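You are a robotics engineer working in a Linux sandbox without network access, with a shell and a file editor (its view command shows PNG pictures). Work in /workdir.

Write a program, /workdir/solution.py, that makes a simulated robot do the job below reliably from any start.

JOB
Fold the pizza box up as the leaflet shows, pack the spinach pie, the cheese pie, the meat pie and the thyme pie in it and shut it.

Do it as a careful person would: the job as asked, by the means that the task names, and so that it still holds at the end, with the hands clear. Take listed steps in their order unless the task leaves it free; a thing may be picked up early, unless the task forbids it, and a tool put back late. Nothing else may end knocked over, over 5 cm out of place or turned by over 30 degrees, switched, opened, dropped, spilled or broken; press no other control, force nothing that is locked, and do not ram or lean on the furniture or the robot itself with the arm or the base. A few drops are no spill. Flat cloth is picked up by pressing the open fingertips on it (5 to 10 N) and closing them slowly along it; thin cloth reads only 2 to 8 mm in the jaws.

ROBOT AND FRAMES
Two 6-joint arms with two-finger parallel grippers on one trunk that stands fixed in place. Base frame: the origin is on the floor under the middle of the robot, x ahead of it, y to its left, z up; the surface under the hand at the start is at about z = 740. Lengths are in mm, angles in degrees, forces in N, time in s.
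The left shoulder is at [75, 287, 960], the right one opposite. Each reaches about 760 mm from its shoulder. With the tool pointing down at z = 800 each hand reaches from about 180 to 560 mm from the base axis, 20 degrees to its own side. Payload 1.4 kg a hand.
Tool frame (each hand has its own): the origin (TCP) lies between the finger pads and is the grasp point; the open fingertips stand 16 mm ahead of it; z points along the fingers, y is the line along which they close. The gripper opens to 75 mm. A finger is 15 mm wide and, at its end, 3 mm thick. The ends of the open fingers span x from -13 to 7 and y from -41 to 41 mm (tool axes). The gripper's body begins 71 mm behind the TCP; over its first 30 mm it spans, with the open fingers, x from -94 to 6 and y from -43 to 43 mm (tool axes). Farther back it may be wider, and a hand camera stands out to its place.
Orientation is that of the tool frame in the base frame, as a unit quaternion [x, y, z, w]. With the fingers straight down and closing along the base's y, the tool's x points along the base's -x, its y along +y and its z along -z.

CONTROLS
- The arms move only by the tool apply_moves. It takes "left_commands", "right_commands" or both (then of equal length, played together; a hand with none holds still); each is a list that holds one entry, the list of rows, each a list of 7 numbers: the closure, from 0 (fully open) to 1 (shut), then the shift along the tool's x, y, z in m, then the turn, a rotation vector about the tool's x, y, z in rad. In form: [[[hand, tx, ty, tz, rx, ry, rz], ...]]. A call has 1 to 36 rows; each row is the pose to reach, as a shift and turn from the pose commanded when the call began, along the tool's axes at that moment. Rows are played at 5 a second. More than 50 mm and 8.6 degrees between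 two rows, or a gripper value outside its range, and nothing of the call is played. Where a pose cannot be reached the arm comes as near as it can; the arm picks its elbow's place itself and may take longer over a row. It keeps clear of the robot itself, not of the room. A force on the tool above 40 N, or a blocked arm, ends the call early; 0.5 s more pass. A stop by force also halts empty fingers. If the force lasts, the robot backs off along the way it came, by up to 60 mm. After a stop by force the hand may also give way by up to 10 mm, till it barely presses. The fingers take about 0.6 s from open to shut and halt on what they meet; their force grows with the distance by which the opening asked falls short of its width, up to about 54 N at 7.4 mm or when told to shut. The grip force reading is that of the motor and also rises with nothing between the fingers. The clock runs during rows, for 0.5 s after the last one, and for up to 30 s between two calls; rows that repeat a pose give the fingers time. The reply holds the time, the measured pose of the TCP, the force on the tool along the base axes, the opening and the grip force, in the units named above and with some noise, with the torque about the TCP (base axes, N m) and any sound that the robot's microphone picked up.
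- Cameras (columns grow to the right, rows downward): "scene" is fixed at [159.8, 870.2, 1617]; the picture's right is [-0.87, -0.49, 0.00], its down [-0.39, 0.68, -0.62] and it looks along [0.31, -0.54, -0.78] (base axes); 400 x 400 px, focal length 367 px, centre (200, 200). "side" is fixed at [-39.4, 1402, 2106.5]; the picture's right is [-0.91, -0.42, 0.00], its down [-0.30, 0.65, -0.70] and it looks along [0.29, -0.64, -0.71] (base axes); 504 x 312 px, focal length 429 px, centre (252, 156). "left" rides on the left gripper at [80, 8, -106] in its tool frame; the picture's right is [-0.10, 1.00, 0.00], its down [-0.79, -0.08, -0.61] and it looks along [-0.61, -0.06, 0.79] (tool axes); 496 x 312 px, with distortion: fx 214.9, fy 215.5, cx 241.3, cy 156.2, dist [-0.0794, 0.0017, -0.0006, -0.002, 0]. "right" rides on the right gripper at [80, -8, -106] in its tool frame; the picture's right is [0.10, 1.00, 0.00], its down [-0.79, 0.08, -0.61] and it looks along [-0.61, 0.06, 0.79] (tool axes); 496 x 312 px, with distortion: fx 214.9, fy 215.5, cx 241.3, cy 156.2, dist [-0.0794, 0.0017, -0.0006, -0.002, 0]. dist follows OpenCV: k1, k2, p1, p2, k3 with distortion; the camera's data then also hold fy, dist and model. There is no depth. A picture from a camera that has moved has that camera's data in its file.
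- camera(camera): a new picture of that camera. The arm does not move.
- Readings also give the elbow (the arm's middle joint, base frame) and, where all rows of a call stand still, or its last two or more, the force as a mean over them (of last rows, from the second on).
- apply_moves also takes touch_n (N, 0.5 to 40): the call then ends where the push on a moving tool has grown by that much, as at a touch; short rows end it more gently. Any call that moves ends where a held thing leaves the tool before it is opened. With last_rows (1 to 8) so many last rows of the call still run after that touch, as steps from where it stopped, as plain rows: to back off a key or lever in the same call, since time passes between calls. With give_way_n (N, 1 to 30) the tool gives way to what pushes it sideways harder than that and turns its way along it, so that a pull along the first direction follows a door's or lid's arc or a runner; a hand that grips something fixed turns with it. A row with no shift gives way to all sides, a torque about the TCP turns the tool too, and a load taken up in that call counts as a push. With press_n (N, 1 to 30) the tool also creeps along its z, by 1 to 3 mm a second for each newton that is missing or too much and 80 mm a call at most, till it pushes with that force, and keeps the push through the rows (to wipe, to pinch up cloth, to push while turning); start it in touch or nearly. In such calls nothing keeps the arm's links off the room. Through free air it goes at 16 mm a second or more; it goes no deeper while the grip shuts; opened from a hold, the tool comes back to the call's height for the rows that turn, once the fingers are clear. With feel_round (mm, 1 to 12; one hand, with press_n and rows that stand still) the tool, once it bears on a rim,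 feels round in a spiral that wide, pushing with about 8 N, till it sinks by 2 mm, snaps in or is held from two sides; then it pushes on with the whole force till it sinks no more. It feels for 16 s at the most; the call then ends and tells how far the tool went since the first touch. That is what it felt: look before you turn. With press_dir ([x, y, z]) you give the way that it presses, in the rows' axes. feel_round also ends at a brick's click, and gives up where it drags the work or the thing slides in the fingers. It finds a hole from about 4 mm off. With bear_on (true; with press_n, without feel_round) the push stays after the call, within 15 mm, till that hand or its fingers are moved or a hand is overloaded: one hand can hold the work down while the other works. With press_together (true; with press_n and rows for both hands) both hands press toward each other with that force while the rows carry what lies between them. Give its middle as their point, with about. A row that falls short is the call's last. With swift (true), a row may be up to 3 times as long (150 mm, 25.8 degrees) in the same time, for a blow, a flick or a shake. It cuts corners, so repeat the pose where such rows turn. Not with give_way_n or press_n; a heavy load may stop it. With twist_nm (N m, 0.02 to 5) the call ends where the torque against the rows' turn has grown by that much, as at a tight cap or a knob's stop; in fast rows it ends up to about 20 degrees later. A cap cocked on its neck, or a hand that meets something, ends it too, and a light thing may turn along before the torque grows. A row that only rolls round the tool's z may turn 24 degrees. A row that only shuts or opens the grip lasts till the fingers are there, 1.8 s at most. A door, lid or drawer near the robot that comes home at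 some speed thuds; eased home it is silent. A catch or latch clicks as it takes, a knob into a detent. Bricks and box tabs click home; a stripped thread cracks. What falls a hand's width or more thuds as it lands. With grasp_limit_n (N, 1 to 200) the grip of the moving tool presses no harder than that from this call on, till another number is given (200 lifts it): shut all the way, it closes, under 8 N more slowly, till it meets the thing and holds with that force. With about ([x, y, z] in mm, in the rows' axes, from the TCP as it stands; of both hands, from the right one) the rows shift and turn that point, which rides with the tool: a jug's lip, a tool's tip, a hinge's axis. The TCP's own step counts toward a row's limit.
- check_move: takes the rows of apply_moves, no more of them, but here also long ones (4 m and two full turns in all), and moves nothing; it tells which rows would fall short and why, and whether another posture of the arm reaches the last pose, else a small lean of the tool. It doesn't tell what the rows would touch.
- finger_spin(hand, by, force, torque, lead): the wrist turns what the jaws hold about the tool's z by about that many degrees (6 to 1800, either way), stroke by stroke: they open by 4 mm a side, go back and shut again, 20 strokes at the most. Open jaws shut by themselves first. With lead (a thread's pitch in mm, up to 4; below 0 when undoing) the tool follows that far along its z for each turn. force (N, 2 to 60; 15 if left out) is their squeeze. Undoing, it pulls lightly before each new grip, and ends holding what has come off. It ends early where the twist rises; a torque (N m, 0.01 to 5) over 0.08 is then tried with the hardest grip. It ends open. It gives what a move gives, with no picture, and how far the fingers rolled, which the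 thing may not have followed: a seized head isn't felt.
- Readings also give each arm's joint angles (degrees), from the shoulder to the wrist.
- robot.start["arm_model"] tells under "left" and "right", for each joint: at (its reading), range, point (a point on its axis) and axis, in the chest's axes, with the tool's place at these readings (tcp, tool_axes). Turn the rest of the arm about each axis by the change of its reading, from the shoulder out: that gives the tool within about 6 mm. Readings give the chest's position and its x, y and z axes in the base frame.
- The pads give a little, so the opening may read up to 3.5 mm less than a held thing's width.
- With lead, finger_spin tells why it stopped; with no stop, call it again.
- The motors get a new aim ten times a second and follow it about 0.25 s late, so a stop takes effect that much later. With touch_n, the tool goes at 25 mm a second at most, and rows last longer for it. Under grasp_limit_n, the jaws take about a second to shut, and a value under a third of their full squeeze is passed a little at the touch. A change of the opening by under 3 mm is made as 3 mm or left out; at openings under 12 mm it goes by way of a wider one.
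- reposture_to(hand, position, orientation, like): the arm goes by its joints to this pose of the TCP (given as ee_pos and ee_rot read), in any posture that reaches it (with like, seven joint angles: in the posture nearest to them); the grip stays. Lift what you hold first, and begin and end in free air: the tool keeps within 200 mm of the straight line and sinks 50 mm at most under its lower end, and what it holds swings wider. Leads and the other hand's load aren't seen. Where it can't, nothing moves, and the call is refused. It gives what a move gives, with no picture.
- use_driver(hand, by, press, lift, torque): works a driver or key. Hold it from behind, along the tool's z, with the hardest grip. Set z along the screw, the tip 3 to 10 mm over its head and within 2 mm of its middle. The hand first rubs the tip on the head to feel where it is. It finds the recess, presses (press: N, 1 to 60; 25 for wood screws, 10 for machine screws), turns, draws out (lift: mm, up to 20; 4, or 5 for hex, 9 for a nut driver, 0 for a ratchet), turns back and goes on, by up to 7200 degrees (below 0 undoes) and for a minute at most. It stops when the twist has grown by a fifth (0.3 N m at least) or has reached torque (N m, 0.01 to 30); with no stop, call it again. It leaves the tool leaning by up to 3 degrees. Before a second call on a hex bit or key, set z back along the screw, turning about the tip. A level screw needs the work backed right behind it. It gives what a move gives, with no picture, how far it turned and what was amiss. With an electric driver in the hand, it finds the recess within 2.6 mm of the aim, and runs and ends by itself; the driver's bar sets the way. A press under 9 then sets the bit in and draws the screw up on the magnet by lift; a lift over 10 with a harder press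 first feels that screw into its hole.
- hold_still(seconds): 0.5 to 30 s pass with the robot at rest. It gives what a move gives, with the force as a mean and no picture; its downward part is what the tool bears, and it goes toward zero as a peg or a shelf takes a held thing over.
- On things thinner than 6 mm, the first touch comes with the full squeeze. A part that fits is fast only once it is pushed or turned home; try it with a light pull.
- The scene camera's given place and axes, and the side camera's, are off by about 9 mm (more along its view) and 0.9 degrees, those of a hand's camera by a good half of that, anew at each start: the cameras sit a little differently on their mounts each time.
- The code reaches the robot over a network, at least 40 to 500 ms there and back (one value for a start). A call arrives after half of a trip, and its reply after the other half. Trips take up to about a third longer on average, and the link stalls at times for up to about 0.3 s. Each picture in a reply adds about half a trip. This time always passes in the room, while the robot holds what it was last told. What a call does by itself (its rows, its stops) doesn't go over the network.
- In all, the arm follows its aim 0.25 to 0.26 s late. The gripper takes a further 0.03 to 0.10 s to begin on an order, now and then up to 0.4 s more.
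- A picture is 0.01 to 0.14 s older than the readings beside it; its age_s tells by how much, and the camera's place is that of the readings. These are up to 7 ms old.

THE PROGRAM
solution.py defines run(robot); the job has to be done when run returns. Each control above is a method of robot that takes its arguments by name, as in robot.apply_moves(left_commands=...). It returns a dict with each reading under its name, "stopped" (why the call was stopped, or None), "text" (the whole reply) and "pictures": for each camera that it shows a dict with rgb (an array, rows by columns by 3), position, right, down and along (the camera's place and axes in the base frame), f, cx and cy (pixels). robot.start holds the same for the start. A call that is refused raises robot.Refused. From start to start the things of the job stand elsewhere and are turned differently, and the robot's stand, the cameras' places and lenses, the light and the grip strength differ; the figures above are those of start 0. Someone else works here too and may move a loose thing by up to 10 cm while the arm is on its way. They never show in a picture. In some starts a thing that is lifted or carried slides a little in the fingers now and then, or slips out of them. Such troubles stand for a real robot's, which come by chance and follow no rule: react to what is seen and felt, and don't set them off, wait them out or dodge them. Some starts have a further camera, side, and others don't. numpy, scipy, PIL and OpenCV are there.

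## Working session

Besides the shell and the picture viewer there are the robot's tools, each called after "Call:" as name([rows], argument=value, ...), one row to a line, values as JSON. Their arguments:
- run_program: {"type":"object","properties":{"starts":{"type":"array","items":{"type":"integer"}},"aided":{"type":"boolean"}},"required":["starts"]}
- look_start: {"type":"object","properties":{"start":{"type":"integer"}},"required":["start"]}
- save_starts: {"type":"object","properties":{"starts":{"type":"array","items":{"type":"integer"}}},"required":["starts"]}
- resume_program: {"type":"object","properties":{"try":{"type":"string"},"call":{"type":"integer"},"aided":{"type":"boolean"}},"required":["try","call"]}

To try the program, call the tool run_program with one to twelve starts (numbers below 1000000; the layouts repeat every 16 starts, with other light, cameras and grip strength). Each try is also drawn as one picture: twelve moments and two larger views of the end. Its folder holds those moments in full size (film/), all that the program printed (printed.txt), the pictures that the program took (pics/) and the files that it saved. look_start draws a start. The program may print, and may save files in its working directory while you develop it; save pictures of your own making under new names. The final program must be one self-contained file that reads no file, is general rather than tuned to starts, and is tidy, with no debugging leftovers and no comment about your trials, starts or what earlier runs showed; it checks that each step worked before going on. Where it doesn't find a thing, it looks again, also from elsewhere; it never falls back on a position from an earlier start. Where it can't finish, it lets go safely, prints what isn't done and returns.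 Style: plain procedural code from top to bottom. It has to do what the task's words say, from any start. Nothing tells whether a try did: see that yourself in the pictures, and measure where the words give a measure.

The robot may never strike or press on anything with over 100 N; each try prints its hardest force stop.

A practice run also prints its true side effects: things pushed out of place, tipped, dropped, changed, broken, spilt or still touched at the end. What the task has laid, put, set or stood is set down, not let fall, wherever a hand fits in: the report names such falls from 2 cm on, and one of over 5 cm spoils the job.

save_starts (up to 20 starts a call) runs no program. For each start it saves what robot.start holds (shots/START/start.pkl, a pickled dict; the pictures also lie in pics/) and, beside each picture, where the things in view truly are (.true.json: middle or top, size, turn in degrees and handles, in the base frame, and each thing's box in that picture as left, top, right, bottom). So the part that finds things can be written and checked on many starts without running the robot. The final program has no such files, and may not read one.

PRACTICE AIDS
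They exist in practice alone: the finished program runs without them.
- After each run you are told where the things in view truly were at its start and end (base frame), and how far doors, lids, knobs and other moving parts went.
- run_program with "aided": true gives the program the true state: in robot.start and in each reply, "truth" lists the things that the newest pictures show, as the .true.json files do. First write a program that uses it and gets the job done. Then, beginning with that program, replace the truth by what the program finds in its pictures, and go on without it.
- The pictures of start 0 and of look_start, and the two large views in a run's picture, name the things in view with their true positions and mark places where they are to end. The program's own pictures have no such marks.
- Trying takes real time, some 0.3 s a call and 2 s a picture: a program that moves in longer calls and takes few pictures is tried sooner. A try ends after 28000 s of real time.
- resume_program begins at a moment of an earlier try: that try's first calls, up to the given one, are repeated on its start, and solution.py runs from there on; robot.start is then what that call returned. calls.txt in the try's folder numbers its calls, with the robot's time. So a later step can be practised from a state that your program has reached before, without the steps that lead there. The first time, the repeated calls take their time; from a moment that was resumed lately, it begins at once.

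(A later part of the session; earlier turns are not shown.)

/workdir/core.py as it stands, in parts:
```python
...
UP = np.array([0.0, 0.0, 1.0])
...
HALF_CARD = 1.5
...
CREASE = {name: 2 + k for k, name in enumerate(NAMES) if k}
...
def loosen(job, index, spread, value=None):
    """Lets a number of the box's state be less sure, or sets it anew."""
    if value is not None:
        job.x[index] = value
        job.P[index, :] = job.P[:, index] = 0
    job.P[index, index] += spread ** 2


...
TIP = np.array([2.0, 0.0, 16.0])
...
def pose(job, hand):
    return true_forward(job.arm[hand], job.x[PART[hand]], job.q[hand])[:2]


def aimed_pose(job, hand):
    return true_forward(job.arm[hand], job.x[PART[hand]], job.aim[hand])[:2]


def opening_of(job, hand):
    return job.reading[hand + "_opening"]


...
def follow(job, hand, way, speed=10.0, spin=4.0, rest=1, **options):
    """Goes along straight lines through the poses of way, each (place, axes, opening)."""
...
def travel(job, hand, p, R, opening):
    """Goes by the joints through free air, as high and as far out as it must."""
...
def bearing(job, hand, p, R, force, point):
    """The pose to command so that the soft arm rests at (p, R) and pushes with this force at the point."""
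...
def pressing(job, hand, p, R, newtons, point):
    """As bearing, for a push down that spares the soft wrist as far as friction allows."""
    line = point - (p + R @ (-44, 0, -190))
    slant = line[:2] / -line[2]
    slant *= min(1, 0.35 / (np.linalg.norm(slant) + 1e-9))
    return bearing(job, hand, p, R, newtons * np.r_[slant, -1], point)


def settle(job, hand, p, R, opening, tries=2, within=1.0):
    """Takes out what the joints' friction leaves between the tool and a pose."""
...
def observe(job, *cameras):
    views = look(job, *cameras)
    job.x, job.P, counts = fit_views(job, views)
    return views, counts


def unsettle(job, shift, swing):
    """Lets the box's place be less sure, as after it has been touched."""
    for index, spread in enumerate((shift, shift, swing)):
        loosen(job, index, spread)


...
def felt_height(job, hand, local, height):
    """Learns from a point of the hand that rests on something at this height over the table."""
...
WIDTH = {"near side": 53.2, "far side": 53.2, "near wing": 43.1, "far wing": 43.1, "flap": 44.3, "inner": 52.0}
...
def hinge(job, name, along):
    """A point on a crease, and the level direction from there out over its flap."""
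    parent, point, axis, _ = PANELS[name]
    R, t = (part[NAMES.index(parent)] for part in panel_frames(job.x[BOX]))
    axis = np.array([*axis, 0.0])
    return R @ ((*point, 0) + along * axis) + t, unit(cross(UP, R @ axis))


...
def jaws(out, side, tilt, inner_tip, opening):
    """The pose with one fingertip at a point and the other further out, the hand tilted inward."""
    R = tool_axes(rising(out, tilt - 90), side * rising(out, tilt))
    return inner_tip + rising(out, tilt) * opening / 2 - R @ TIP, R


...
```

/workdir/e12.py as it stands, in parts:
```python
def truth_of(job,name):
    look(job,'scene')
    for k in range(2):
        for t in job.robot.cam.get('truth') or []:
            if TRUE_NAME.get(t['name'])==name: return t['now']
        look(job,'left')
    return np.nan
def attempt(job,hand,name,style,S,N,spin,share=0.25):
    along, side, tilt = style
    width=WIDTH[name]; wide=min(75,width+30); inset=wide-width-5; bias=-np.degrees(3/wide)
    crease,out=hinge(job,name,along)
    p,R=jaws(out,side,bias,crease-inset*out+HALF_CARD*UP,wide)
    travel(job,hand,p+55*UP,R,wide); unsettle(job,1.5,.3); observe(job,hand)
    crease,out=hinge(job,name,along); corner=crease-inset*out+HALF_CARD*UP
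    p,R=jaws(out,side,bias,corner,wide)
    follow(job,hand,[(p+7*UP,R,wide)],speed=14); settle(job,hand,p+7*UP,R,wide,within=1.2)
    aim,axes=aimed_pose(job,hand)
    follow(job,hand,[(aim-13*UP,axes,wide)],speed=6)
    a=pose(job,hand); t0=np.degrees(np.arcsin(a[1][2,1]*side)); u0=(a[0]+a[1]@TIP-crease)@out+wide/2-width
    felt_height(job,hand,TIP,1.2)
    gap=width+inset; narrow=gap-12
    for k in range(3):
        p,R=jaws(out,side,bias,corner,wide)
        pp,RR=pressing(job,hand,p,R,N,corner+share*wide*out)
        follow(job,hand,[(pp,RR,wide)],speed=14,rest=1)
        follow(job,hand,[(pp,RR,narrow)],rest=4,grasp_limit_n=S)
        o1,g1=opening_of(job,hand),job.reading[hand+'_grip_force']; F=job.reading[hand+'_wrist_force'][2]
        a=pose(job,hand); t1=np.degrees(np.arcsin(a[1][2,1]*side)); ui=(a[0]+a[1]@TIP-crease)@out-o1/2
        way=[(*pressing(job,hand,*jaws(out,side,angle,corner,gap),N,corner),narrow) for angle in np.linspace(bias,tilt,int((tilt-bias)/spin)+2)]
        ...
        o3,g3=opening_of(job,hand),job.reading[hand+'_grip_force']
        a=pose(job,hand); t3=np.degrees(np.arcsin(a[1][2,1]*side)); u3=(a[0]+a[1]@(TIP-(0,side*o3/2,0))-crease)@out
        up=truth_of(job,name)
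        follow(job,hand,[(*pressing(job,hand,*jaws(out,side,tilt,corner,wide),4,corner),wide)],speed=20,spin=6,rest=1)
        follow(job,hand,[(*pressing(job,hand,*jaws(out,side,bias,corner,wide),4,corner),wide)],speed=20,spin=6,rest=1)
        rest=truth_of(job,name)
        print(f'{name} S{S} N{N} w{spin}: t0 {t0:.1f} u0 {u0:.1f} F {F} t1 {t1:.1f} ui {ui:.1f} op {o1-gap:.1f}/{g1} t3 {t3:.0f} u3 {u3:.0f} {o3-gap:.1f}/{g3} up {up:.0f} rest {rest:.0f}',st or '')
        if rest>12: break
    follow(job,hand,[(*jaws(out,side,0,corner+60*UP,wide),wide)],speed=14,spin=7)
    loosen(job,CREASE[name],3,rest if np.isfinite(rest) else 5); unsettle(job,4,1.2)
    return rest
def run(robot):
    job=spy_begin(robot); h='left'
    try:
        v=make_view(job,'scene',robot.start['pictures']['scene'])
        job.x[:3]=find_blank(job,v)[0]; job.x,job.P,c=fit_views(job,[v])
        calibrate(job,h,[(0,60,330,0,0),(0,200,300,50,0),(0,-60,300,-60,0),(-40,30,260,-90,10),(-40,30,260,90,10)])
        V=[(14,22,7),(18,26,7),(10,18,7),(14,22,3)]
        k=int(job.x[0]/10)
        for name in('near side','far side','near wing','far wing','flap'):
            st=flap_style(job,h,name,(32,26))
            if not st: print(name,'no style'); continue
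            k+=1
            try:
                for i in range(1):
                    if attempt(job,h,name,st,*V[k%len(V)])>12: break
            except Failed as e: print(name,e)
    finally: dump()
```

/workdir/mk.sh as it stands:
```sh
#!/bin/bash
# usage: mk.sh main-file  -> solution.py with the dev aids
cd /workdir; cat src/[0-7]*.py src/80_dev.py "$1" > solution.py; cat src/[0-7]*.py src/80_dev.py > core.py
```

Call:
run_program(starts=[10,15,7], aided=true)

```text
start 10: the program ran to its end; ended at 337 s after 256 calls; force stops 1, the hardest at 40 N; side effects: none; picture: runs/022_start10/film.png
truly, at the start (base frame, mm): pizza box middle [417.0, 198.0, 741.0], turned 7.0 degrees; spinach pie middle [574.0, -129.0, 754.0], turned -25.0 degrees; pizza box inside top [416.0, 199.0, 743.0], turned 7.0 degrees; cheese pie middle [683.0, -93.0, 753.0], turned 147.0 degrees; meat pie middle [640.0, -171.0, 753.0], turned -34.0 degrees; thyme pie middle [615.0, -55.0, 753.0], turned -21.0 degrees; pizza box left side middle [294.0, 183.0, 741.0], turned to 0.0 degrees (shut 90.0, open 0.0); pizza box left front ear middle [310.0, 56.0, 741.0], turned to -0.0 degrees (shut 90.0, open 0.0); pizza box front wall middle [432.0, 70.0, 741.0], turned to -0.0 degrees (shut 90.0, open 0.0); pizza box wall top middle [436.0, 41.0, 741.0], turned to -0.0 degrees (shut 90.0, open 0.0); pizza box left back ear middle [279.0, 309.0, 741.0], turned to 0.0 degrees (shut 90.0, open 0.0); pizza box back wall middle [401.0, 325.0, 741.0], turned to -0.0 degrees (shut 90.0, open 0.0); pizza box inner wall middle [439.0, 12.0, 741.0], turned to 0.0 degrees (shut 90.0, open 0.0); pizza box right side middle [539.0, 213.0, 741.0], turned to 0.0 degrees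 (shut 90.0, open 0.0); red tin middle [460.0, -680.0, 760.0], turned -96.0 degrees; pizza box right front ear middle [554.0, 86.0, 741.0], turned to -0.0 degrees (shut 90.0, open 0.0)
truly, at the end (base frame, mm): pizza box middle [410.0, 202.0, 741.0], turned 8.0 degrees; spinach pie middle [574.0, -129.0, 754.0], turned -25.0 degrees; pizza box inside top [410.0, 203.0, 743.0], turned 8.0 degrees; cheese pie middle [683.0, -93.0, 753.0], turned 147.0 degrees; meat pie middle [640.0, -171.0, 753.0], turned -34.0 degrees; thyme pie middle [615.0, -55.0, 753.0], turned -21.0 degrees; pizza box lid flap middle [359.0, 567.0, 748.0], turned to 18.0 degrees (shut 90.0, open 0.0); pizza box lid middle [375.0, 451.0, 741.0], turned to -0.0 degrees (shut 90.0, open 0.0); pizza box left lid wing middle [263.0, 439.0, 742.0], turned to 0.3 degrees (shut 90.0, open 0.0); pizza box right lid wing middle [487.0, 470.0, 742.0], turned to 0.1 degrees (shut 90.0, open 0.0); pizza box back wall middle [392.0, 329.0, 741.0], turned to -0.0 degrees (shut 90.0, open 0.0); pizza box left back ear middle [271.0, 311.0, 747.0], turned to 0.0 degrees (shut 90.0, open 0.0); pizza box right back ear middle [514.0, 345.0, 745.0], turned to 0.2 degrees (shut 90.0, open 0.0); red tin middle [460.0, -680.0, 760.0], turned -96.0 degrees; pizza box left side middle [288.0, 185.0, 747.0], turned to 11.0 degrees (shut 90.0, open 0.0); pizza box right side middle [532.0, 219.0, 745.0], turned to 6.7 degrees (shut 90.0, open 0.0)
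truly, parts that move: pizza box left side turns from 90 (shut) to 0 (open) degrees: 0 at the start, 0 to 11.1 on the way, 11 at the end; pizza box left front ear turns from 90 (shut) to 0 (open) degrees: -0 at the start, -0 to -0 on the way, -0 at the end; pizza box front wall turns from 90 (shut) to 0 (open) degrees: -0 at the start, -0 to 0.1 on the way, 0.1 at the end; pizza box wall top turns from 90 (shut) to 0 (open) degrees: -0 at the start, -0 to -0 on the way, -0 at the end; pizza box left back ear turns from 90 (shut) to 0 (open) degrees: 0 at the start, 0 to 0 on the way, 0 at the end; pizza box back wall turns from 90 (shut) to 0 (open) degrees: -0 at the start, -0.1 to 0.1 on the way, -0 at the end; pizza box inner wall turns from 90 (shut) to 0 (open) degrees: 0 at the start, 0 to 0 on the way, -0 at the end; pizza box right side turns from 90 (shut) to 0 (open) degrees: 0 at the start, 0 to 6.7 on the way, 6.7 at the end
near side S14 N22 w3: t0 -2.4 u0 3.3 F 21.9 t1 -1.8 ui -13.2 op -1.0/8.8 t3 32 u3 -11 -11.0/0.1 up 3 rest 3 
near side S14 N22 w3: t0 -2.4 u0 3.3 F 22.1 t1 -1.8 ui -11.2 op -2.0/8.8 t3 33 u3 -7 -10.4/0.1 up 8 rest 8 
near side S14 N22 w3: t0 -2.4 u0 3.3 F 21.0 t1 -1.6 ui -7.7 op -5.6/14.5 t3 34 u3 -2 -12.0/0.1 up 11 rest 11 
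far side S14 N22 w7: t0 -2.1 u0 7.3 F 20.6 t1 -2.8 ui -16.0 op -3.2/9.7 t3 32 u3 -14 -10.4/0.1 up 0 rest 0 
far side S14 N22 w7: t0 -2.1 u0 7.3 F 21.5 t1 -2.7 ui -15.8 op -1.2/8.5 t3 32 u3 -14 -12.8/0.2 up 2 rest 2 
far side S14 N22 w7: t0 -2.1 u0 7.3 F 21.3 t1 -2.7 ui -15.5 op -1.0/12.7 t3 32 u3 -12 -12.0/0.1 up 6 rest 6 
near wing S18 N26 w7: t0 -2.3 u0 3.0 F 23.0 t1 -1.4 ui -18.6 op -1.7/16.3 t3 32 u3 -18 -11.5/0.0 up 0 rest 0 
   #146 stopped in row 1 (left hand): the force on the tool passed its limit at 40 N (the readings are from after the stop); the commanded pose is now the measured one []
near wing S18 N26 w7: t0 -2.3 u0 3.0 F 1.3 t1 -1.9 ui -19.8 op 0.3/0.1 t3 33 u3 -15 -12.1/0.0 up 0 rest 0 
near wing S18 N26 w7: t0 -2.3 u0 3.0 F 25.0 t1 -1.4 ui -14.0 op -5.3/14.9 t3 33 u3 -13 -11.9/0.2 up 0 rest 0 
far wing S10 N18 w7: t0 -2.1 u0 7.4 F 18.1 t1 -2.5 ui -22.8 op -3.1/8.5 t3 32 u3 -23 -11.3/0.0 up 0 rest 0 
far wing S10 N18 w7: t0 -2.1 u0 7.4 F 18.2 t1 -2.4 ui -20.5 op -5.3/6.9 t3 32 u3 -21 -12.1/0.0 up 0 rest 0 
far wing S10 N18 w7: t0 -2.1 u0 7.4 F 18.3 t1 -2.5 ui -23.1 op -2.1/8.2 t3 31 u3 -22 -13.3/0.0 up 0 rest 0 
flap S14 N22 w3: t0 -2.2 u0 7.1 F 22.5 t1 -2.7 ui -22.3 op -4.1/12.1 t3 32 u3 -18 -13.3/0.2 up 10 rest 10 
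flap S14 N22 w3: t0 -2.2 u0 7.1 F 21.3 t1 -2.6 ui -20.8 op -5.3/9.1 t3 32 u3 -16 -12.1/0.1 up 18 rest 18

start 15: the program ran to its end; ended at 265 s after 214 calls; force stops 0; side effects: none; picture: runs/022_start15/film.png
truly, at the start (base frame, mm): pizza box middle [445.0, 303.0, 741.0], turned 9.0 degrees; spinach pie middle [423.0, -107.0, 754.0], turned -16.0 degrees; pizza box inside top [444.0, 304.0, 743.0], turned 9.0 degrees; cheese pie middle [525.0, -54.0, 753.0], turned 156.0 degrees; meat pie middle [495.0, -139.0, 753.0], turned -25.0 degrees; thyme pie middle [452.0, -28.0, 753.0], turned -12.0 degrees; pizza box left side middle [323.0, 283.0, 741.0], turned to 0.0 degrees (shut 90.0, open 0.0); pizza box left front ear middle [344.0, 157.0, 741.0], turned to -0.0 degrees (shut 90.0, open 0.0); pizza box front wall middle [465.0, 176.0, 741.0], turned to -0.0 degrees (shut 90.0, open 0.0); pizza box left back ear middle [303.0, 409.0, 741.0], turned to 0.0 degrees (shut 90.0, open 0.0); pizza box wall top middle [470.0, 146.0, 741.0], turned to -0.0 degrees (shut 90.0, open 0.0); pizza box inner wall middle [475.0, 117.0, 741.0], turned to 0.0 degrees (shut 90.0, open 0.0); pizza box back wall middle [424.0, 429.0, 741.0], turned to -0.0 degrees (shut 90.0, open 0.0); pizza box right side middle [566.0, 322.0, 741.0], turned to 0.0 degrees (shut 90.0, open 0.0); pizza box right front ear middle [587.0, 196.0, 741.0], turned to -0.0 degrees (shut 90.0, open 0.0); pizza box left lid wing middle [292.0, 536.0, 741.0], turned to 0.0 degrees (shut 90.0, open 0.0)
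truly, at the end (base frame, mm): pizza box middle [444.0, 302.0, 742.0], turned 10.0 degrees; spinach pie middle [423.0, -107.0, 754.0], turned -16.0 degrees; pizza box inside top [444.0, 303.0, 743.0], turned 10.0 degrees; cheese pie middle [525.0, -54.0, 753.0], turned 156.0 degrees; meat pie middle [495.0, -139.0, 753.0], turned -25.0 degrees; thyme pie middle [452.0, -28.0, 753.0], turned -12.0 degrees; pizza box lid flap middle [383.0, 665.0, 748.0], turned to 16.7 degrees (shut 90.0, open 0.0); pizza box lid middle [403.0, 549.0, 741.0], turned to 0.0 degrees (shut 90.0, open 0.0); pizza box left lid wing middle [292.0, 534.0, 748.0], turned to 18.4 degrees (shut 90.0, open 0.0); pizza box right lid wing middle [513.0, 572.0, 747.0], turned to 15.1 degrees (shut 90.0, open 0.0); pizza box back wall middle [423.0, 428.0, 742.0], turned to -0.0 degrees (shut 90.0, open 0.0); pizza box left back ear middle [303.0, 407.0, 747.0], turned to 0.0 degrees (shut 90.0, open 0.0); pizza box right back ear middle [545.0, 448.0, 742.0], turned to 0.2 degrees (shut 90.0, open 0.0); pizza box left side middle [324.0, 281.0, 747.0], turned to 13.0 degrees (shut 90.0, open 0.0); pizza box right side middle [566.0, 322.0, 742.0], turned to 0.1 degrees (shut 90.0, open 0.0); red tin middle [510.0, -680.0, 760.0], turned -96.0 degrees
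truly, parts that move: pizza box left side turns from 90 (shut) to 0 (open) degrees: 0 at the start, 0 to 13 on the way, 13 at the end; pizza box left front ear turns from 90 (shut) to 0 (open) degrees: -0 at the start, -0 to -0 on the way, -0 at the end; pizza box front wall turns from 90 (shut) to 0 (open) degrees: -0 at the start, -0 to 0.1 on the way, 0 at the end; pizza box left back ear turns from 90 (shut) to 0 (open) degrees: 0 at the start, 0 to 0 on the way, 0 at the end; pizza box wall top turns from 90 (shut) to 0 (open) degrees: -0 at the start, -0 to -0 on the way, -0 at the end; pizza box inner wall turns from 90 (shut) to 0 (open) degrees: 0 at the start, 0 to 0 on the way, -0 at the end; pizza box back wall turns from 90 (shut) to 0 (open) degrees: -0 at the start, -0.3 to 0.1 on the way, -0 at the end; pizza box right side turns from 90 (shut) to 0 (open) degrees: 0 at the start, 0 to 0.2 on the way, 0.1 at the end
near side S18 N26 w7: t0 -2.1 u0 4.7 F 22.0 t1 -1.7 ui -10.8 op -3.0/14.9 t3 33 u3 -6 -12.8/0.1 up 8 rest 8 
near side S18 N26 w7: t0 -2.1 u0 4.7 F 22.1 t1 -1.6 ui -7.8 op -5.9/16.1 t3 33 u3 -2 -12.8/0.1 up 13 rest 13 
far side S10 N18 w7: t0 -1.9 u0 6.6 F 16.3 t1 -2.7 ui -11.8 op -7.4/6.6 t3 32 u3 -11 -12.0/0.1 up 0 rest 0 
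far side S10 N18 w7: t0 -1.9 u0 6.6 F 15.9 t1 -2.7 ui -15.7 op -2.0/8.5 t3 31 u3 -16 -11.3/0.0 up 0 rest 0 
far side S10 N18 w7: t0 -1.9 u0 6.6 F 16.2 t1 -2.6 ui -17.0 op 0.2/7.5 t3 31 u3 -16 -13.1/0.0 up 0 rest 0 
near wing S14 N22 w3: t0 -2.4 u0 5.5 F 19.1 t1 -2.6 ui -23.2 op 1.0/14.8 t3 31 u3 -21 -11.9/0.0 up 8 rest 8 
near wing S14 N22 w3: t0 -2.4 u0 5.5 F 18.0 t1 -2.6 ui -21.2 op -0.4/14.5 t3 32 u3 -16 -10.5/0.1 up 18 rest 18 
far wing S14 N22 w7: t0 -2.2 u0 7.2 F 19.0 t1 -2.6 ui -23.4 op -3.3/13.6 t3 31 u3 -24 -11.6/0.0 up 4 rest 4 
far wing S14 N22 w7: t0 -2.2 u0 7.2 F 19.4 t1 -2.7 ui -24.0 op -2.2/12.2 t3 32 u3 -23 -13.4/0.1 up 6 rest 6 
far wing S14 N22 w7: t0 -2.2 u0 7.2 F 19.6 t1 -2.2 ui -24.5 op -1.5/14.2 t3 31 u3 -22 -10.5/0.0 up 15 rest 15 
flap S18 N26 w7: t0 -2.2 u0 5.1 F 24.4 t1 -2.5 ui -23.1 op -2.7/14.5 t3 31 u3 -20 -12.4/0.2 up 17 rest 17

start 7: the program ran to its end; ended at 260 s after 216 calls; force stops 0; side effects: none; picture: runs/022_start7/film.png
truly, at the start (base frame, mm): pizza box middle [378.0, 158.0, 741.0], turned -20.0 degrees; spinach pie middle [419.0, -172.0, 754.0], turned -114.0 degrees; pizza box inside top [378.0, 160.0, 743.0], turned -20.0 degrees; cheese pie middle [457.0, -281.0, 753.0], turned 58.0 degrees; meat pie middle [377.0, -238.0, 753.0], turned -123.0 degrees; thyme pie middle [494.0, -212.0, 753.0], turned -110.0 degrees; pizza box front wall middle [335.0, 37.0, 741.0], turned to -0.0 degrees (shut 90.0, open 0.0); pizza box wall top middle [325.0, 9.0, 741.0], turned to -0.0 degrees (shut 90.0, open 0.0); pizza box left side middle [262.0, 199.0, 741.0], turned to 0.0 degrees (shut 90.0, open 0.0); pizza box left front ear middle [219.0, 79.0, 741.0], turned to -0.0 degrees (shut 90.0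, open 0.0); pizza box inner wall middle [315.0, -19.0, 741.0], turned to 0.0 degrees (shut 90.0, open 0.0); pizza box right side middle [494.0, 117.0, 741.0], turned to 0.0 degrees (shut 90.0, open 0.0); pizza box right front ear middle [451.0, -4.0, 741.0], turned to -0.0 degrees (shut 90.0, open 0.0); pizza box back wall middle [421.0, 279.0, 741.0], turned to -0.0 degrees (shut 90.0, open 0.0); pizza box left back ear middle [305.0, 319.0, 741.0], turned to 0.0 degrees (shut 90.0, open 0.0); pizza box right back ear middle [537.0, 237.0, 741.0], turned to 0.0 degrees (shut 90.0, open 0.0)
truly, at the end (base frame, mm): pizza box middle [371.0, 160.0, 741.0], turned -19.0 degrees; spinach pie middle [419.0, -172.0, 754.0], turned -114.0 degrees; pizza box inside top [371.0, 161.0, 743.0], turned -19.0 degrees; cheese pie middle [457.0, -281.0, 753.0], turned 58.0 degrees; meat pie middle [377.0, -238.0, 753.0], turned -123.0 degrees; thyme pie middle [494.0, -212.0, 753.0], turned -110.0 degrees; pizza box lid flap middle [490.0, 508.0, 751.0], turned to 25.0 degrees (shut 90.0, open 0.0); pizza box lid middle [452.0, 397.0, 741.0], turned to -0.0 degrees (shut 90.0, open 0.0); pizza box left lid wing middle [347.0, 437.0, 747.0], turned to 15.8 degrees (shut 90.0, open 0.0); pizza box right lid wing middle [560.0, 364.0, 747.0], turned to 16.3 degrees (shut 90.0, open 0.0); pizza box back wall middle [412.0, 281.0, 741.0], turned to -0.0 degrees (shut 90.0, open 0.0); pizza box right back ear middle [528.0, 241.0, 749.0], turned to 0.1 degrees (shut 90.0, open 0.0); pizza box left back ear middle [296.0, 320.0, 745.0], turned to 0.0 degrees (shut 90.0, open 0.0); box leaflet middle [727.0, 199.0, 873.0], turned -88.0 degrees; pizza box right side middle [486.0,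 120.0, 749.0], turned to 15.3 degrees (shut 90.0, open 0.0); pizza box left side middle [254.0, 200.0, 745.0], turned to 7.1 degrees (shut 90.0, open 0.0)
truly, parts that move: pizza box front wall turns from 90 (shut) to 0 (open) degrees: -0 at the start, -0 to 0.2 on the way, 0.2 at the end; pizza box wall top turns from 90 (shut) to 0 (open) degrees: -0 at the start, -0 to -0 on the way, -0 at the end; pizza box left side turns from 90 (shut) to 0 (open) degrees: 0 at the start, 0 to 7.1 on the way, 7.1 at the end; pizza box left front ear turns from 90 (shut) to 0 (open) degrees: -0 at the start, -0 to -0 on the way, -0 at the end; pizza box inner wall turns from 90 (shut) to 0 (open) degrees: 0 at the start, 0 to 0 on the way, -0 at the end; pizza box right side turns from 90 (shut) to 0 (open) degrees: 0 at the start, 0 to 15.4 on the way, 15.3 at the end; pizza box right front ear turns from 90 (shut) to 0 (open) degrees: -0 at the start, -0 to -0 on the way, 0 at the end; pizza box back wall turns from 90 (shut) to 0 (open) degrees: -0 at the start, -0.1 to 0.1 on the way, -0 at the end
near side S10 N18 w7: t0 -2.3 u0 3.4 F 15.3 t1 -1.8 ui -11.6 op -3.4/11.3 t3 32 u3 -11 -12.1/0.0 up 3 rest 3 
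near side S10 N18 w7: t0 -2.3 u0 3.4 F 14.7 t1 -1.8 ui -9.3 op -4.3/13.4 t3 32 u3 -8 -13.3/0.2 up 6 rest 6 
near side S10 N18 w7: t0 -2.3 u0 3.4 F 15.5 t1 -1.3 ui -4.4 op -7.9/7.7 t3 33 u3 -4 -12.4/0.1 up 7 rest 7 
far side S14 N22 w3: t0 -2.8 u0 4.1 F 18.7 t1 -2.6 ui -14.0 op -3.4/12.5 t3 32 u3 -12 -12.7/0.2 up 8 rest 8 
far side S14 N22 w3: t0 -2.8 u0 4.1 F 18.8 t1 -2.5 ui -16.0 op -0.4/9.3 t3 32 u3 -11 -11.5/0.1 up 15 rest 15 
near wing S14 N22 w7: t0 -2.5 u0 5.0 F 19.7 t1 -1.4 ui -20.2 op -0.3/10.7 t3 32 u3 -19 -10.5/0.0 up 1 rest 1 
near wing S14 N22 w7: t0 -2.5 u0 5.0 F 20.3 t1 -1.4 ui -17.4 op -1.5/11.2 t3 33 u3 -16 -12.3/0.1 up 6 rest 6 
near wing S14 N22 w7: t0 -2.5 u0 5.0 F 20.5 t1 -1.4 ui -15.6 op -2.4/10.4 t3 33 u3 -13 -13.5/0.1 up 16 rest 16 
far wing S18 N26 w7: t0 -2.0 u0 6.0 F 23.0 t1 -3.3 ui -23.8 op -3.0/15.1 t3 30 u3 -23 -11.4/0.1 up 16 rest 16 
flap S10 N18 w7: t0 -2.2 u0 5.9 F 16.9 t1 -2.4 ui -21.3 op -2.7/6.5 t3 31 u3 -20 -13.2/0.0 up 6 rest 6 
flap S10 N18 w7: t0 -2.2 u0 5.9 F 15.8 t1 -2.1 ui -22.1 op -0.6/8.3 t3 31 u3 -20 -10.8/2.8 up 53 rest 25
```

```bash
cd /workdir; python3 - <<'EOF'
s=open('e12.py').read()
a=s.index('    gap=width+inset'); b=s.index('    follow(job,hand,[(*jaws(out,side,0,corner+60')
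s=s[:a]+'''    gap=width+inset; narrow=0
    p,R=jaws(out,side,bias,corner,wide)
    pp,RR=pressing(job,hand,p,R,N,corner+share*wide*out)
    follow(job,hand,[(pp,RR,wide)],speed=14,rest=1)
    follow(job,hand,[(pp,RR,narrow)],rest=4,grasp_limit_n=S)
    print(name,S,N,inset,'tilt/flap/ui/op/grip/depth')
    line=[]
    def show():
        o3,g3=opening_of(job,hand),job.reading[hand+'_grip_force']
        a=pose(job,hand); t3=np.degrees(np.arcsin(a[1][2,1]*side)); u3=(a[0]+a[1]@(TIP-(0,side*o3/2,0))-crease)@out
        up=truth_of(job,name); depth=width*np.sin(np.radians(up-t3))+u3*np.sin(np.radians(t3))
        line.append(f'{t3:.1f}/{up:.1f}/{u3:.1f}/{o3-gap:.1f}/{g3:.0f}/{depth:.1f}')
        return o3-gap
    show()
    for angle in [-2,1,4,4,7,10,13,13,16,20,24,28,32]:
        follow(job,hand,[(*pressing(job,hand,*jaws(out,side,angle,corner,gap),N,corner),narrow)],speed=45,spin=8.3,rest=0)
        if show()<-18: break
    print('  '.join(line))
    follow(job,hand,[(*pressing(job,hand,*jaws(out,side,angle,corner,wide),4,corner),wide)],speed=20,spin=6,rest=1)
    rest=truth_of(job,name)
'''+s[b:]
s=s.replace("def attempt(job,hand,name,style,S,N,spin,share=0.25):","def attempt(job,hand,name,style,S,N,inset,share=0.25):").replace("wide=min(75,width+30); inset=wide-width-5;","wide=width+inset+5;")
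s=s.replace("V=[(14,22,7),(18,26,7),(10,18,7),(14,22,3)]","V=[(14,22,16),(14,22,16),(20,22,3),(30,22,3),(18,24,25)]").replace("k=int(job.x[0]/10)","k=-1")
open('e13.py','w').write(s)
EOF
./mk.sh e13.py;  python3 dry.py 10
```

```text
10 dry ok, seconds 93.8 cpu 1
```

Call:
run_program(starts=[10], aided=true)

```text
start 10: the program ran to its end; ended at 196 s after 222 calls; force stops 0; side effects: none; picture: runs/023_start10/film.png
truly, at the start (base frame, mm): pizza box middle [417.0, 198.0, 741.0], turned 7.0 degrees; spinach pie middle [574.0, -129.0, 754.0], turned -25.0 degrees; pizza box inside top [416.0, 199.0, 743.0], turned 7.0 degrees; cheese pie middle [683.0, -93.0, 753.0], turned 147.0 degrees; meat pie middle [640.0, -171.0, 753.0], turned -34.0 degrees; thyme pie middle [615.0, -55.0, 753.0], turned -21.0 degrees; pizza box left side middle [294.0, 183.0, 741.0], turned to 0.0 degrees (shut 90.0, open 0.0); pizza box left front ear middle [310.0, 56.0, 741.0], turned to -0.0 degrees (shut 90.0, open 0.0); pizza box front wall middle [432.0, 70.0, 741.0], turned to -0.0 degrees (shut 90.0, open 0.0); pizza box wall top middle [436.0, 41.0, 741.0], turned to -0.0 degrees (shut 90.0, open 0.0); pizza box left back ear middle [279.0, 309.0, 741.0], turned to 0.0 degrees (shut 90.0, open 0.0); pizza box back wall middle [401.0, 325.0, 741.0], turned to -0.0 degrees (shut 90.0, open 0.0); pizza box inner wall middle [439.0, 12.0, 741.0], turned to 0.0 degrees (shut 90.0, open 0.0); pizza box right side middle [539.0, 213.0, 741.0], turned to 0.0 degrees (shut 90.0, open 0.0); red tin middle [460.0, -680.0, 760.0], turned -96.0 degrees; pizza box right front ear middle [554.0, 86.0, 741.0], turned to -0.0 degrees (shut 90.0, open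 0.0)
truly, at the end (base frame, mm): pizza box middle [408.0, 200.0, 741.0], turned 10.0 degrees; spinach pie middle [574.0, -129.0, 754.0], turned -25.0 degrees; pizza box inside top [408.0, 201.0, 743.0], turned 10.0 degrees; cheese pie middle [683.0, -93.0, 753.0], turned 147.0 degrees; meat pie middle [640.0, -171.0, 753.0], turned -34.0 degrees; thyme pie middle [615.0, -55.0, 753.0], turned -21.0 degrees; pizza box lid flap middle [341.0, 563.0, 743.0], turned to 4.6 degrees (shut 90.0, open 0.0); pizza box lid middle [363.0, 447.0, 741.0], turned to -0.0 degrees (shut 90.0, open 0.0); pizza box right lid wing middle [473.0, 471.0, 742.0], turned to 0.1 degrees (shut 90.0, open 0.0); pizza box left lid wing middle [251.0, 430.0, 742.0], turned to 0.2 degrees (shut 90.0, open 0.0); pizza box back wall middle [385.0, 326.0, 741.0], turned to -0.0 degrees (shut 90.0, open 0.0); pizza box right back ear middle [506.0, 347.0, 744.0], turned to 0.1 degrees (shut 90.0, open 0.0); pizza box left back ear middle [264.0, 303.0, 742.0], turned to 0.0 degrees (shut 90.0, open 0.0); red tin middle [460.0, -680.0, 760.0], turned -96.0 degrees; pizza box right side middle [529.0, 222.0, 744.0], turned to 4.7 degrees (shut 90.0, open 0.0); pizza box left side middle [287.0, 177.0, 742.0], turned to 0.1 degrees (shut 90.0, open 0.0)
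truly, parts that move: pizza box left side turns from 90 (shut) to 0 (open) degrees: 0 at the start, 0 to 14.8 on the way, 0.1 at the end; pizza box left front ear turns from 90 (shut) to 0 (open) degrees: -0 at the start, -0 to -0 on the way, 0 at the end; pizza box front wall turns from 90 (shut) to 0 (open) degrees: -0 at the start, -0 to 0.1 on the way, 0.1 at the end; pizza box wall top turns from 90 (shut) to 0 (open) degrees: -0 at the start, -0 to -0 on the way, -0 at the end; pizza box left back ear turns from 90 (shut) to 0 (open) degrees: 0 at the start, 0 to 0.1 on the way, 0 at the end; pizza box back wall turns from 90 (shut) to 0 (open) degrees: -0 at the start, -0.2 to 0.1 on the way, -0 at the end; pizza box inner wall turns from 90 (shut) to 0 (open) degrees: 0 at the start, 0 to 0 on the way, -0 at the end; pizza box right side turns from 90 (shut) to 0 (open) degrees: 0 at the start, 0 to 19.1 on the way, 4.7 at the end
near side 14 22 16 tilt/flap/ui/op/grip/depth
-1.9/0.0/-11.2/-2.8/13/2.2  -1.6/0.3/-11.6/-2.8/13/2.1  1.1/3.7/-11.3/-2.8/12/2.2  3.9/7.3/-11.2/-3.0/11/2.4  3.9/7.3/-11.4/-3.0/11/2.4  7.2/11.4/-11.0/-3.2/11/2.5  10.0/14.8/-11.0/-3.6/8/2.6  12.9/0.1/-7.0/-18.0/0/-13.3  11.7/0.1/-2.1/-41.8/0/-11.2
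far side 14 22 16 tilt/flap/ui/op/grip/depth
-2.6/0.0/-12.2/-4.4/9/3.0  -2.2/0.7/-13.7/-4.4/8/3.2  0.8/4.5/-13.5/-4.8/16/3.3  3.9/8.3/-12.9/-5.0/15/3.2  3.9/8.3/-13.1/-5.0/15/3.2  6.3/11.4/-12.8/-5.2/14/3.3  9.4/15.3/-12.8/-5.6/12/3.3  12.9/19.1/-11.4/-5.6/10/3.1  13.0/19.1/-11.3/-5.8/10/3.1  14.6/4.7/-6.9/-33.6/0/-10.9
near wing 20 22 3 tilt/flap/ui/op/grip/depth
-2.8/0.3/4.0/-4.5/17/2.1  -1.6/1.4/4.1/-4.5/17/2.2  1.3/4.3/4.3/-4.5/16/2.3  4.4/7.2/4.4/-4.5/16/2.4  4.3/7.2/4.2/-4.5/16/2.5  7.5/10.1/4.7/-4.5/16/2.6  10.8/13.0/4.9/-4.5/16/2.6  12.8/0.1/8.9/-21.7/0/-7.5
far wing 30 22 3 tilt/flap/ui/op/grip/depth
-1.5/-0.3/29.7/-46.1/20/0.1  0.2/-0.2/29.4/-46.1/20/-0.2
flap 18 24 25 tilt/flap/ui/op/grip/depth
-2.4/0.1/-23.4/-1.7/14/3.0  -2.3/0.4/-25.2/-1.9/14/3.1  0.2/3.9/-24.8/-2.1/16/2.8  3.1/8.3/-24.0/-2.3/16/2.7  3.1/8.3/-24.1/-2.3/15/2.7  6.3/13.3/-23.6/-2.7/16/2.8  9.2/17.9/-22.9/-3.3/14/3.0  13.5/4.5/-11.7/-20.5/0/-9.6
```

```bash
cd /workdir
python3 - <<'EOF'
s=open('e12.py').read()
a=s.index('def attempt'); b=s.index('def run')
s=s[:a]+'''def attempt(job,hand,name,style,N,step):
    along, side, tilt = style
    width=WIDTH[name]; wide=min(75,width+26); inset=wide-width-5
    crease,out=hinge(job,name,along)
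    p,R=jaws(out,side,-3.8,crease-inset*out+3.4*UP,wide)
    travel(job,hand,p+55*UP,R,wide); unsettle(job,1.5,.3); observe(job,hand)
    crease,out=hinge(job,name,along)
    p,R=jaws(out,side,-3.8,crease-inset*out+3.4*UP,wide); outer=TIP+(0,side*wide/2,0)
    follow(job,hand,[(p+7*UP,R,wide)],speed=14,grasp_limit_n=200); settle(job,hand,p+7*UP,R,wide,within=1.2)
    aim,axes=aimed_pose(job,hand)
    follow(job,hand,[(aim-13*UP,axes,wide)],speed=6)
    a=pose(job,hand); u0=(a[0]+a[1]@outer-crease)@out-width
    felt_height(job,hand,outer,-0.2)
    follow(job,hand,[(*bearing(job,hand,p-9*out,R,-2.5*UP-2.5*out,p+R@outer),wide)],speed=7,rest=2)
    a=pose(job,hand); u1=(a[0]+a[1]@outer-crease)@out-width; t0=np.degrees(np.arcsin(a[1][2,1]*side))
    crease=crease+min(u1,0)*out; top=crease+HALF_CARD*UP
    def at_(angle,inset,share):
        corner=top-inset*out
        return pressing(job,hand,*jaws(out,side,angle,corner,width+inset),N,corner+share*wide*out)
    inset=wide-width
    follow(job,hand,[(*at_(-2.5,inset,0.4),wide)],speed=14,rest=0)
    line=[]
    def show():
        o3,g3=opening_of(job,hand),job.reading[hand+'_grip_force']
        a=pose(job,hand); t3=np.degrees(np.arcsin(a[1][2,1]*side)); u3=(a[0]+a[1]@(TIP-(0,side*o3/2,0))-crease)@out
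        up=truth_of(job,name)
        line.append(f'{t3:.0f}/{up:.0f}/{u3:.0f}/{o3-width:.0f}/{g3:.0f}')
    angle=-2.5; told=wide; last=at_(-2.5,inset,0.4)
    while angle<tilt:
        told=max(told-(3.3 if told<wide else 5),width-5); inset=max(told+2.5-width,0)
        angle=min(angle+(step if told<wide-6 else 2),tilt); new=at_(angle,inset,0)
        follow(job,hand,[(*last,told),(*new,told)],speed=25,spin=8,rest=0); last=new
        show()
    job.robot.hold_still(seconds=2)
    follow(job,hand,[(*pressing(job,hand,*jaws(out,side,tilt,top,wide),4,top),wide)],speed=20,spin=6,rest=1)
    follow(job,hand,[(*jaws(out,side,0,top-inset*out+60*UP,wide),wide)],speed=14,spin=7)
    rest=truth_of(job,name)
    print(f'{name} N{N} s{step} u0 {u0:.1f} u1 {u1:.1f} t0 {t0:.1f}:',' '.join(line),f'rest {rest:.0f}')
    loosen(job,CREASE[name],3,rest if np.isfinite(rest) else 5); unsettle(job,4,1.2)
    return rest
'''+s[b:]
s=s.replace("V=[(14,22,7),(18,26,7),(10,18,7),(14,22,3)]","V=[(14,5),(20,5),(14,7),(20,7)]").replace("(32,26)","(42,34,26)")
open('e13.py','w').write(s)
EOF
./mk.sh e13.py;  python3 dry.py 10 7
```

```text
10 dry ok, seconds 128.2 cpu 1
7 dry ok, seconds 131.2 cpu 1
```

Call:
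run_program(starts=[10,7], aided=true)

```text
start 10: the program ran to its end; ended at 201 s after 254 calls; force stops 0; side effects: none; picture: runs/024_start10/film.png
truly, at the start (base frame, mm): pizza box middle [417.0, 198.0, 741.0], turned 7.0 degrees; spinach pie middle [574.0, -129.0, 754.0], turned -25.0 degrees; pizza box inside top [416.0, 199.0, 743.0], turned 7.0 degrees; cheese pie middle [683.0, -93.0, 753.0], turned 147.0 degrees; meat pie middle [640.0, -171.0, 753.0], turned -34.0 degrees; thyme pie middle [615.0, -55.0, 753.0], turned -21.0 degrees; pizza box left side middle [294.0, 183.0, 741.0], turned to 0.0 degrees (shut 90.0, open 0.0); pizza box left front ear middle [310.0, 56.0, 741.0], turned to -0.0 degrees (shut 90.0, open 0.0); pizza box front wall middle [432.0, 70.0, 741.0], turned to -0.0 degrees (shut 90.0, open 0.0); pizza box wall top middle [436.0, 41.0, 741.0], turned to -0.0 degrees (shut 90.0, open 0.0); pizza box left back ear middle [279.0, 309.0, 741.0], turned to 0.0 degrees (shut 90.0, open 0.0); pizza box back wall middle [401.0, 325.0, 741.0], turned to -0.0 degrees (shut 90.0, open 0.0); pizza box inner wall middle [439.0, 12.0, 741.0], turned to 0.0 degrees (shut 90.0, open 0.0); pizza box right side middle [539.0, 213.0, 741.0], turned to 0.0 degrees (shut 90.0, open 0.0); red tin middle [460.0, -680.0, 760.0], turned -96.0 degrees; pizza box right front ear middle [554.0, 86.0, 741.0], turned to -0.0 degrees (shut 90.0, open 0.0)
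truly, at the end (base frame, mm): pizza box middle [425.0, 211.0, 742.0], turned 7.0 degrees; spinach pie middle [574.0, -129.0, 754.0], turned -25.0 degrees; pizza box inside top [425.0, 212.0, 743.0], turned 7.0 degrees; cheese pie middle [683.0, -93.0, 753.0], turned 147.0 degrees; meat pie middle [640.0, -171.0, 753.0], turned -34.0 degrees; thyme pie middle [615.0, -55.0, 753.0], turned -21.0 degrees; pizza box lid flap middle [381.0, 578.0, 742.0], turned to 0.6 degrees (shut 90.0, open 0.0); pizza box lid middle [395.0, 460.0, 741.0], turned to 0.0 degrees (shut 90.0, open 0.0); pizza box left lid wing middle [282.0, 450.0, 742.0], turned to 0.4 degrees (shut 90.0, open 0.0); pizza box right lid wing middle [507.0, 477.0, 742.0], turned to 0.5 degrees (shut 90.0, open 0.0); pizza box back wall middle [410.0, 338.0, 742.0], turned to -0.1 degrees (shut 90.0, open 0.0); red tin middle [460.0, -680.0, 760.0], turned -96.0 degrees; pizza box left back ear middle [288.0, 322.0, 742.0], turned to 0.1 degrees (shut 90.0, open 0.0); pizza box right back ear middle [532.0, 352.0, 742.0], turned to 0.1 degrees (shut 90.0, open 0.0); green tin middle [350.0, -850.0, 760.0], turned -87.0 degrees; pizza box left side middle [303.0, 196.0, 742.0], turned to 0.2 degrees (shut 90.0, open 0.0)
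truly, parts that move: pizza box left side turns from 90 (shut) to 0 (open) degrees: 0 at the start, 0 to 11.3 on the way, 0.2 at the end; pizza box left front ear turns from 90 (shut) to 0 (open) degrees: -0 at the start, -0 to -0 on the way, 0 at the end; pizza box front wall turns from 90 (shut) to 0 (open) degrees: -0 at the start, -0 to 0.3 on the way, 0.1 at the end; pizza box wall top turns from 90 (shut) to 0 (open) degrees: -0 at the start, -0 to -0 on the way, -0 at the end; pizza box left back ear turns from 90 (shut) to 0 (open) degrees: 0 at the start, 0 to 0.1 on the way, 0.1 at the end; pizza box back wall turns from 90 (shut) to 0 (open) degrees: -0 at the start, -0.2 to 0.2 on the way, -0.1 at the end; pizza box inner wall turns from 90 (shut) to 0 (open) degrees: 0 at the start, 0 to 0 on the way, -0 at the end; pizza box right side turns from 90 (shut) to 0 (open) degrees: 0 at the start, 0 to 8 on the way, 0.2 at the end
near side N20 s7 u0 5.2 u1 -12.1 t0 -5.4: -0/2/-16/17/4 6/11/-14/15/11 13/0/-11/10/0 20/0/-9/7/0 27/0/-8/4/0 33/0/-7/0/0 40/0/-7/-3/0 40/0/-4/-6/0 rest 0
far side N14 s5 u0 5.1 u1 0.7 t0 -2.7: -0/2/-18/17/6 4/8/-15/14/6 9/0/-13/10/0 13/0/-12/7/0 18/0/-12/4/0 22/0/-11/-0/0 27/0/-10/-3/0 32/0/-10/-3/0 38/0/-8/-4/0 41/0/-6/-4/0 rest 0
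near wing N20 s5 u0 2.7 u1 -12.3 t0 -5.6: -0/0/-18/21/0 4/0/-17/18/0 9/0/-17/14/0 13/0/-16/11/0 18/0/-14/8/0 23/0/-13/4/0 27/0/-13/1/0 31/0/-12/-2/0 36/0/-11/-5/0 40/0/-7/-5/0 rest 0
far wing N14 s7 u0 6.4 u1 -0.8 t0 -3.1: -1/2/-23/21/5 6/0/-20/17/0 12/0/-20/14/0 19/0/-20/11/0 25/0/-20/8/0 32/0/-19/5/0 40/0/-9/0/0 41/0/-7/-3/0 rest 0
flap N20 s7 u0 6.2 u1 -4.4 t0 -4.2: -1/1/-24/22/8 5/11/-20/20/9 13/1/-16/14/0 19/1/-15/11/0 25/1/-14/8/0 32/1/-14/4/0 38/1/-13/1/0 39/1/-12/-2/0 rest 1

start 7: the program ran to its end; ended at 185 s after 255 calls; force stops 1, the hardest at 40 N; side effects: none; picture: runs/024_start7/film.png
truly, at the start (base frame, mm): pizza box middle [378.0, 158.0, 741.0], turned -20.0 degrees; spinach pie middle [419.0, -172.0, 754.0], turned -114.0 degrees; pizza box inside top [378.0, 160.0, 743.0], turned -20.0 degrees; cheese pie middle [457.0, -281.0, 753.0], turned 58.0 degrees; meat pie middle [377.0, -238.0, 753.0], turned -123.0 degrees; thyme pie middle [494.0, -212.0, 753.0], turned -110.0 degrees; pizza box front wall middle [335.0, 37.0, 741.0], turned to -0.0 degrees (shut 90.0, open 0.0); pizza box wall top middle [325.0, 9.0, 741.0], turned to -0.0 degrees (shut 90.0, open 0.0); pizza box left side middle [262.0, 199.0, 741.0], turned to 0.0 degrees (shut 90.0, open 0.0); pizza box left front ear middle [219.0, 79.0, 741.0], turned to -0.0 degrees (shut 90.0, open 0.0); pizza box inner wall middle [315.0, -19.0, 741.0], turned to 0.0 degrees (shut 90.0, open 0.0); pizza box right side middle [494.0, 117.0, 741.0], turned to 0.0 degrees (shut 90.0, open 0.0); pizza box right front ear middle [451.0, -4.0, 741.0], turned to -0.0 degrees (shut 90.0, open 0.0); pizza box back wall middle [421.0, 279.0, 741.0], turned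 to -0.0 degrees (shut 90.0, open 0.0); pizza box left back ear middle [305.0, 319.0, 741.0], turned to 0.0 degrees (shut 90.0, open 0.0); pizza box right back ear middle [537.0, 237.0, 741.0], turned to 0.0 degrees (shut 90.0, open 0.0)
truly, at the end (base frame, mm): pizza box middle [386.0, 156.0, 741.0], turned -19.0 degrees; spinach pie middle [419.0, -172.0, 754.0], turned -114.0 degrees; pizza box inside top [386.0, 158.0, 743.0], turned -19.0 degrees; cheese pie middle [457.0, -281.0, 753.0], turned 58.0 degrees; meat pie middle [377.0, -238.0, 753.0], turned -123.0 degrees; thyme pie middle [494.0, -212.0, 753.0], turned -110.0 degrees; pizza box lid flap middle [507.0, 506.0, 742.0], turned to 0.2 degrees (shut 90.0, open 0.0); pizza box lid middle [468.0, 394.0, 741.0], turned to -0.0 degrees (shut 90.0, open 0.0); pizza box left lid wing middle [363.0, 434.0, 742.0], turned to 0.4 degrees (shut 90.0, open 0.0); pizza box right lid wing middle [576.0, 360.0, 742.0], turned to 0.4 degrees (shut 90.0, open 0.0); pizza box back wall middle [428.0, 278.0, 741.0], turned to 0.0 degrees (shut 90.0, open 0.0); pizza box left back ear middle [311.0, 317.0, 742.0], turned to 0.0 degrees (shut 90.0, open 0.0); pizza box right back ear middle [544.0, 237.0, 742.0], turned to 0.2 degrees (shut 90.0, open 0.0); pizza box left side middle [270.0, 197.0, 742.0], turned to 0.2 degrees (shut 90.0, open 0.0); box leaflet middle [727.0, 199.0, 873.0], turned -88.0 degrees; small baking tin middle [436.0, -225.0, 746.0], turned -118.0 degrees
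truly, parts that move: pizza box front wall turns from 90 (shut) to 0 (open) degrees: -0 at the start, -0 to 0.2 on the way, 0.2 at the end; pizza box wall top turns from 90 (shut) to 0 (open) degrees: -0 at the start, -0 to -0 on the way, -0 at the end; pizza box left side turns from 90 (shut) to 0 (open) degrees: 0 at the start, 0 to 10.2 on the way, 0.2 at the end; pizza box left front ear turns from 90 (shut) to 0 (open) degrees: -0 at the start, -0 to -0 on the way, 0 at the end; pizza box inner wall turns from 90 (shut) to 0 (open) degrees: 0 at the start, 0 to 0 on the way, -0 at the end; pizza box right side turns from 90 (shut) to 0 (open) degrees: 0 at the start, 0 to 10.9 on the way, 0.2 at the end; pizza box right front ear turns from 90 (shut) to 0 (open) degrees: -0 at the start, -0 to -0 on the way, 0 at the end; pizza box back wall turns from 90 (shut) to 0 (open) degrees: -0 at the start, -0.1 to 0.1 on the way, 0 at the end
near side N14 s7 u0 4.9 u1 -14.1 t0 -5.6: -0/2/-16/17/1 6/10/-14/15/4 13/0/-12/10/0 20/0/-11/7/0 26/0/-10/3/0 33/0/-10/-0/0 39/0/-8/-3/0 40/0/-8/-3/0 rest 0
   #99 stopped in row 2 (left hand): the force on the tool passed its limit at 40 N (the readings are from after the stop); the commanded pose is now the measured one []
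far side N20 s7 u0 6.8 u1 3.8 t0 -2.3: -1/2/-18/16/0 6/11/-17/16/12 12/0/-15/10/0 19/0/-14/7/0 25/0/-14/4/0 32/0/-14/-0/0 39/0/-7/-4/0 40/0/-8/-4/0 rest 0
near wing N14 s5 u0 2.3 u1 -6.3 t0 -3.8: 0/2/-21/22/8 5/9/-19/20/8 10/0/-16/14/0 14/0/-15/12/0 19/0/-15/7/0 23/0/-14/4/0 28/0/-12/1/0 32/0/-10/-2/0 39/0/-2/-5/0 43/0/3/-5/0 rest 0
far wing a pose is out of the left arm's reach
flap N14 s7 u0 8.1 u1 -3.1 t0 -4.2: -1/2/-22/23/6 6/12/-19/18/5 12/0/-16/14/0 19/0/-15/11/0 25/0/-15/8/0 32/0/-15/5/0 39/0/-13/1/0 39/0/-10/-2/0 rest 0
```

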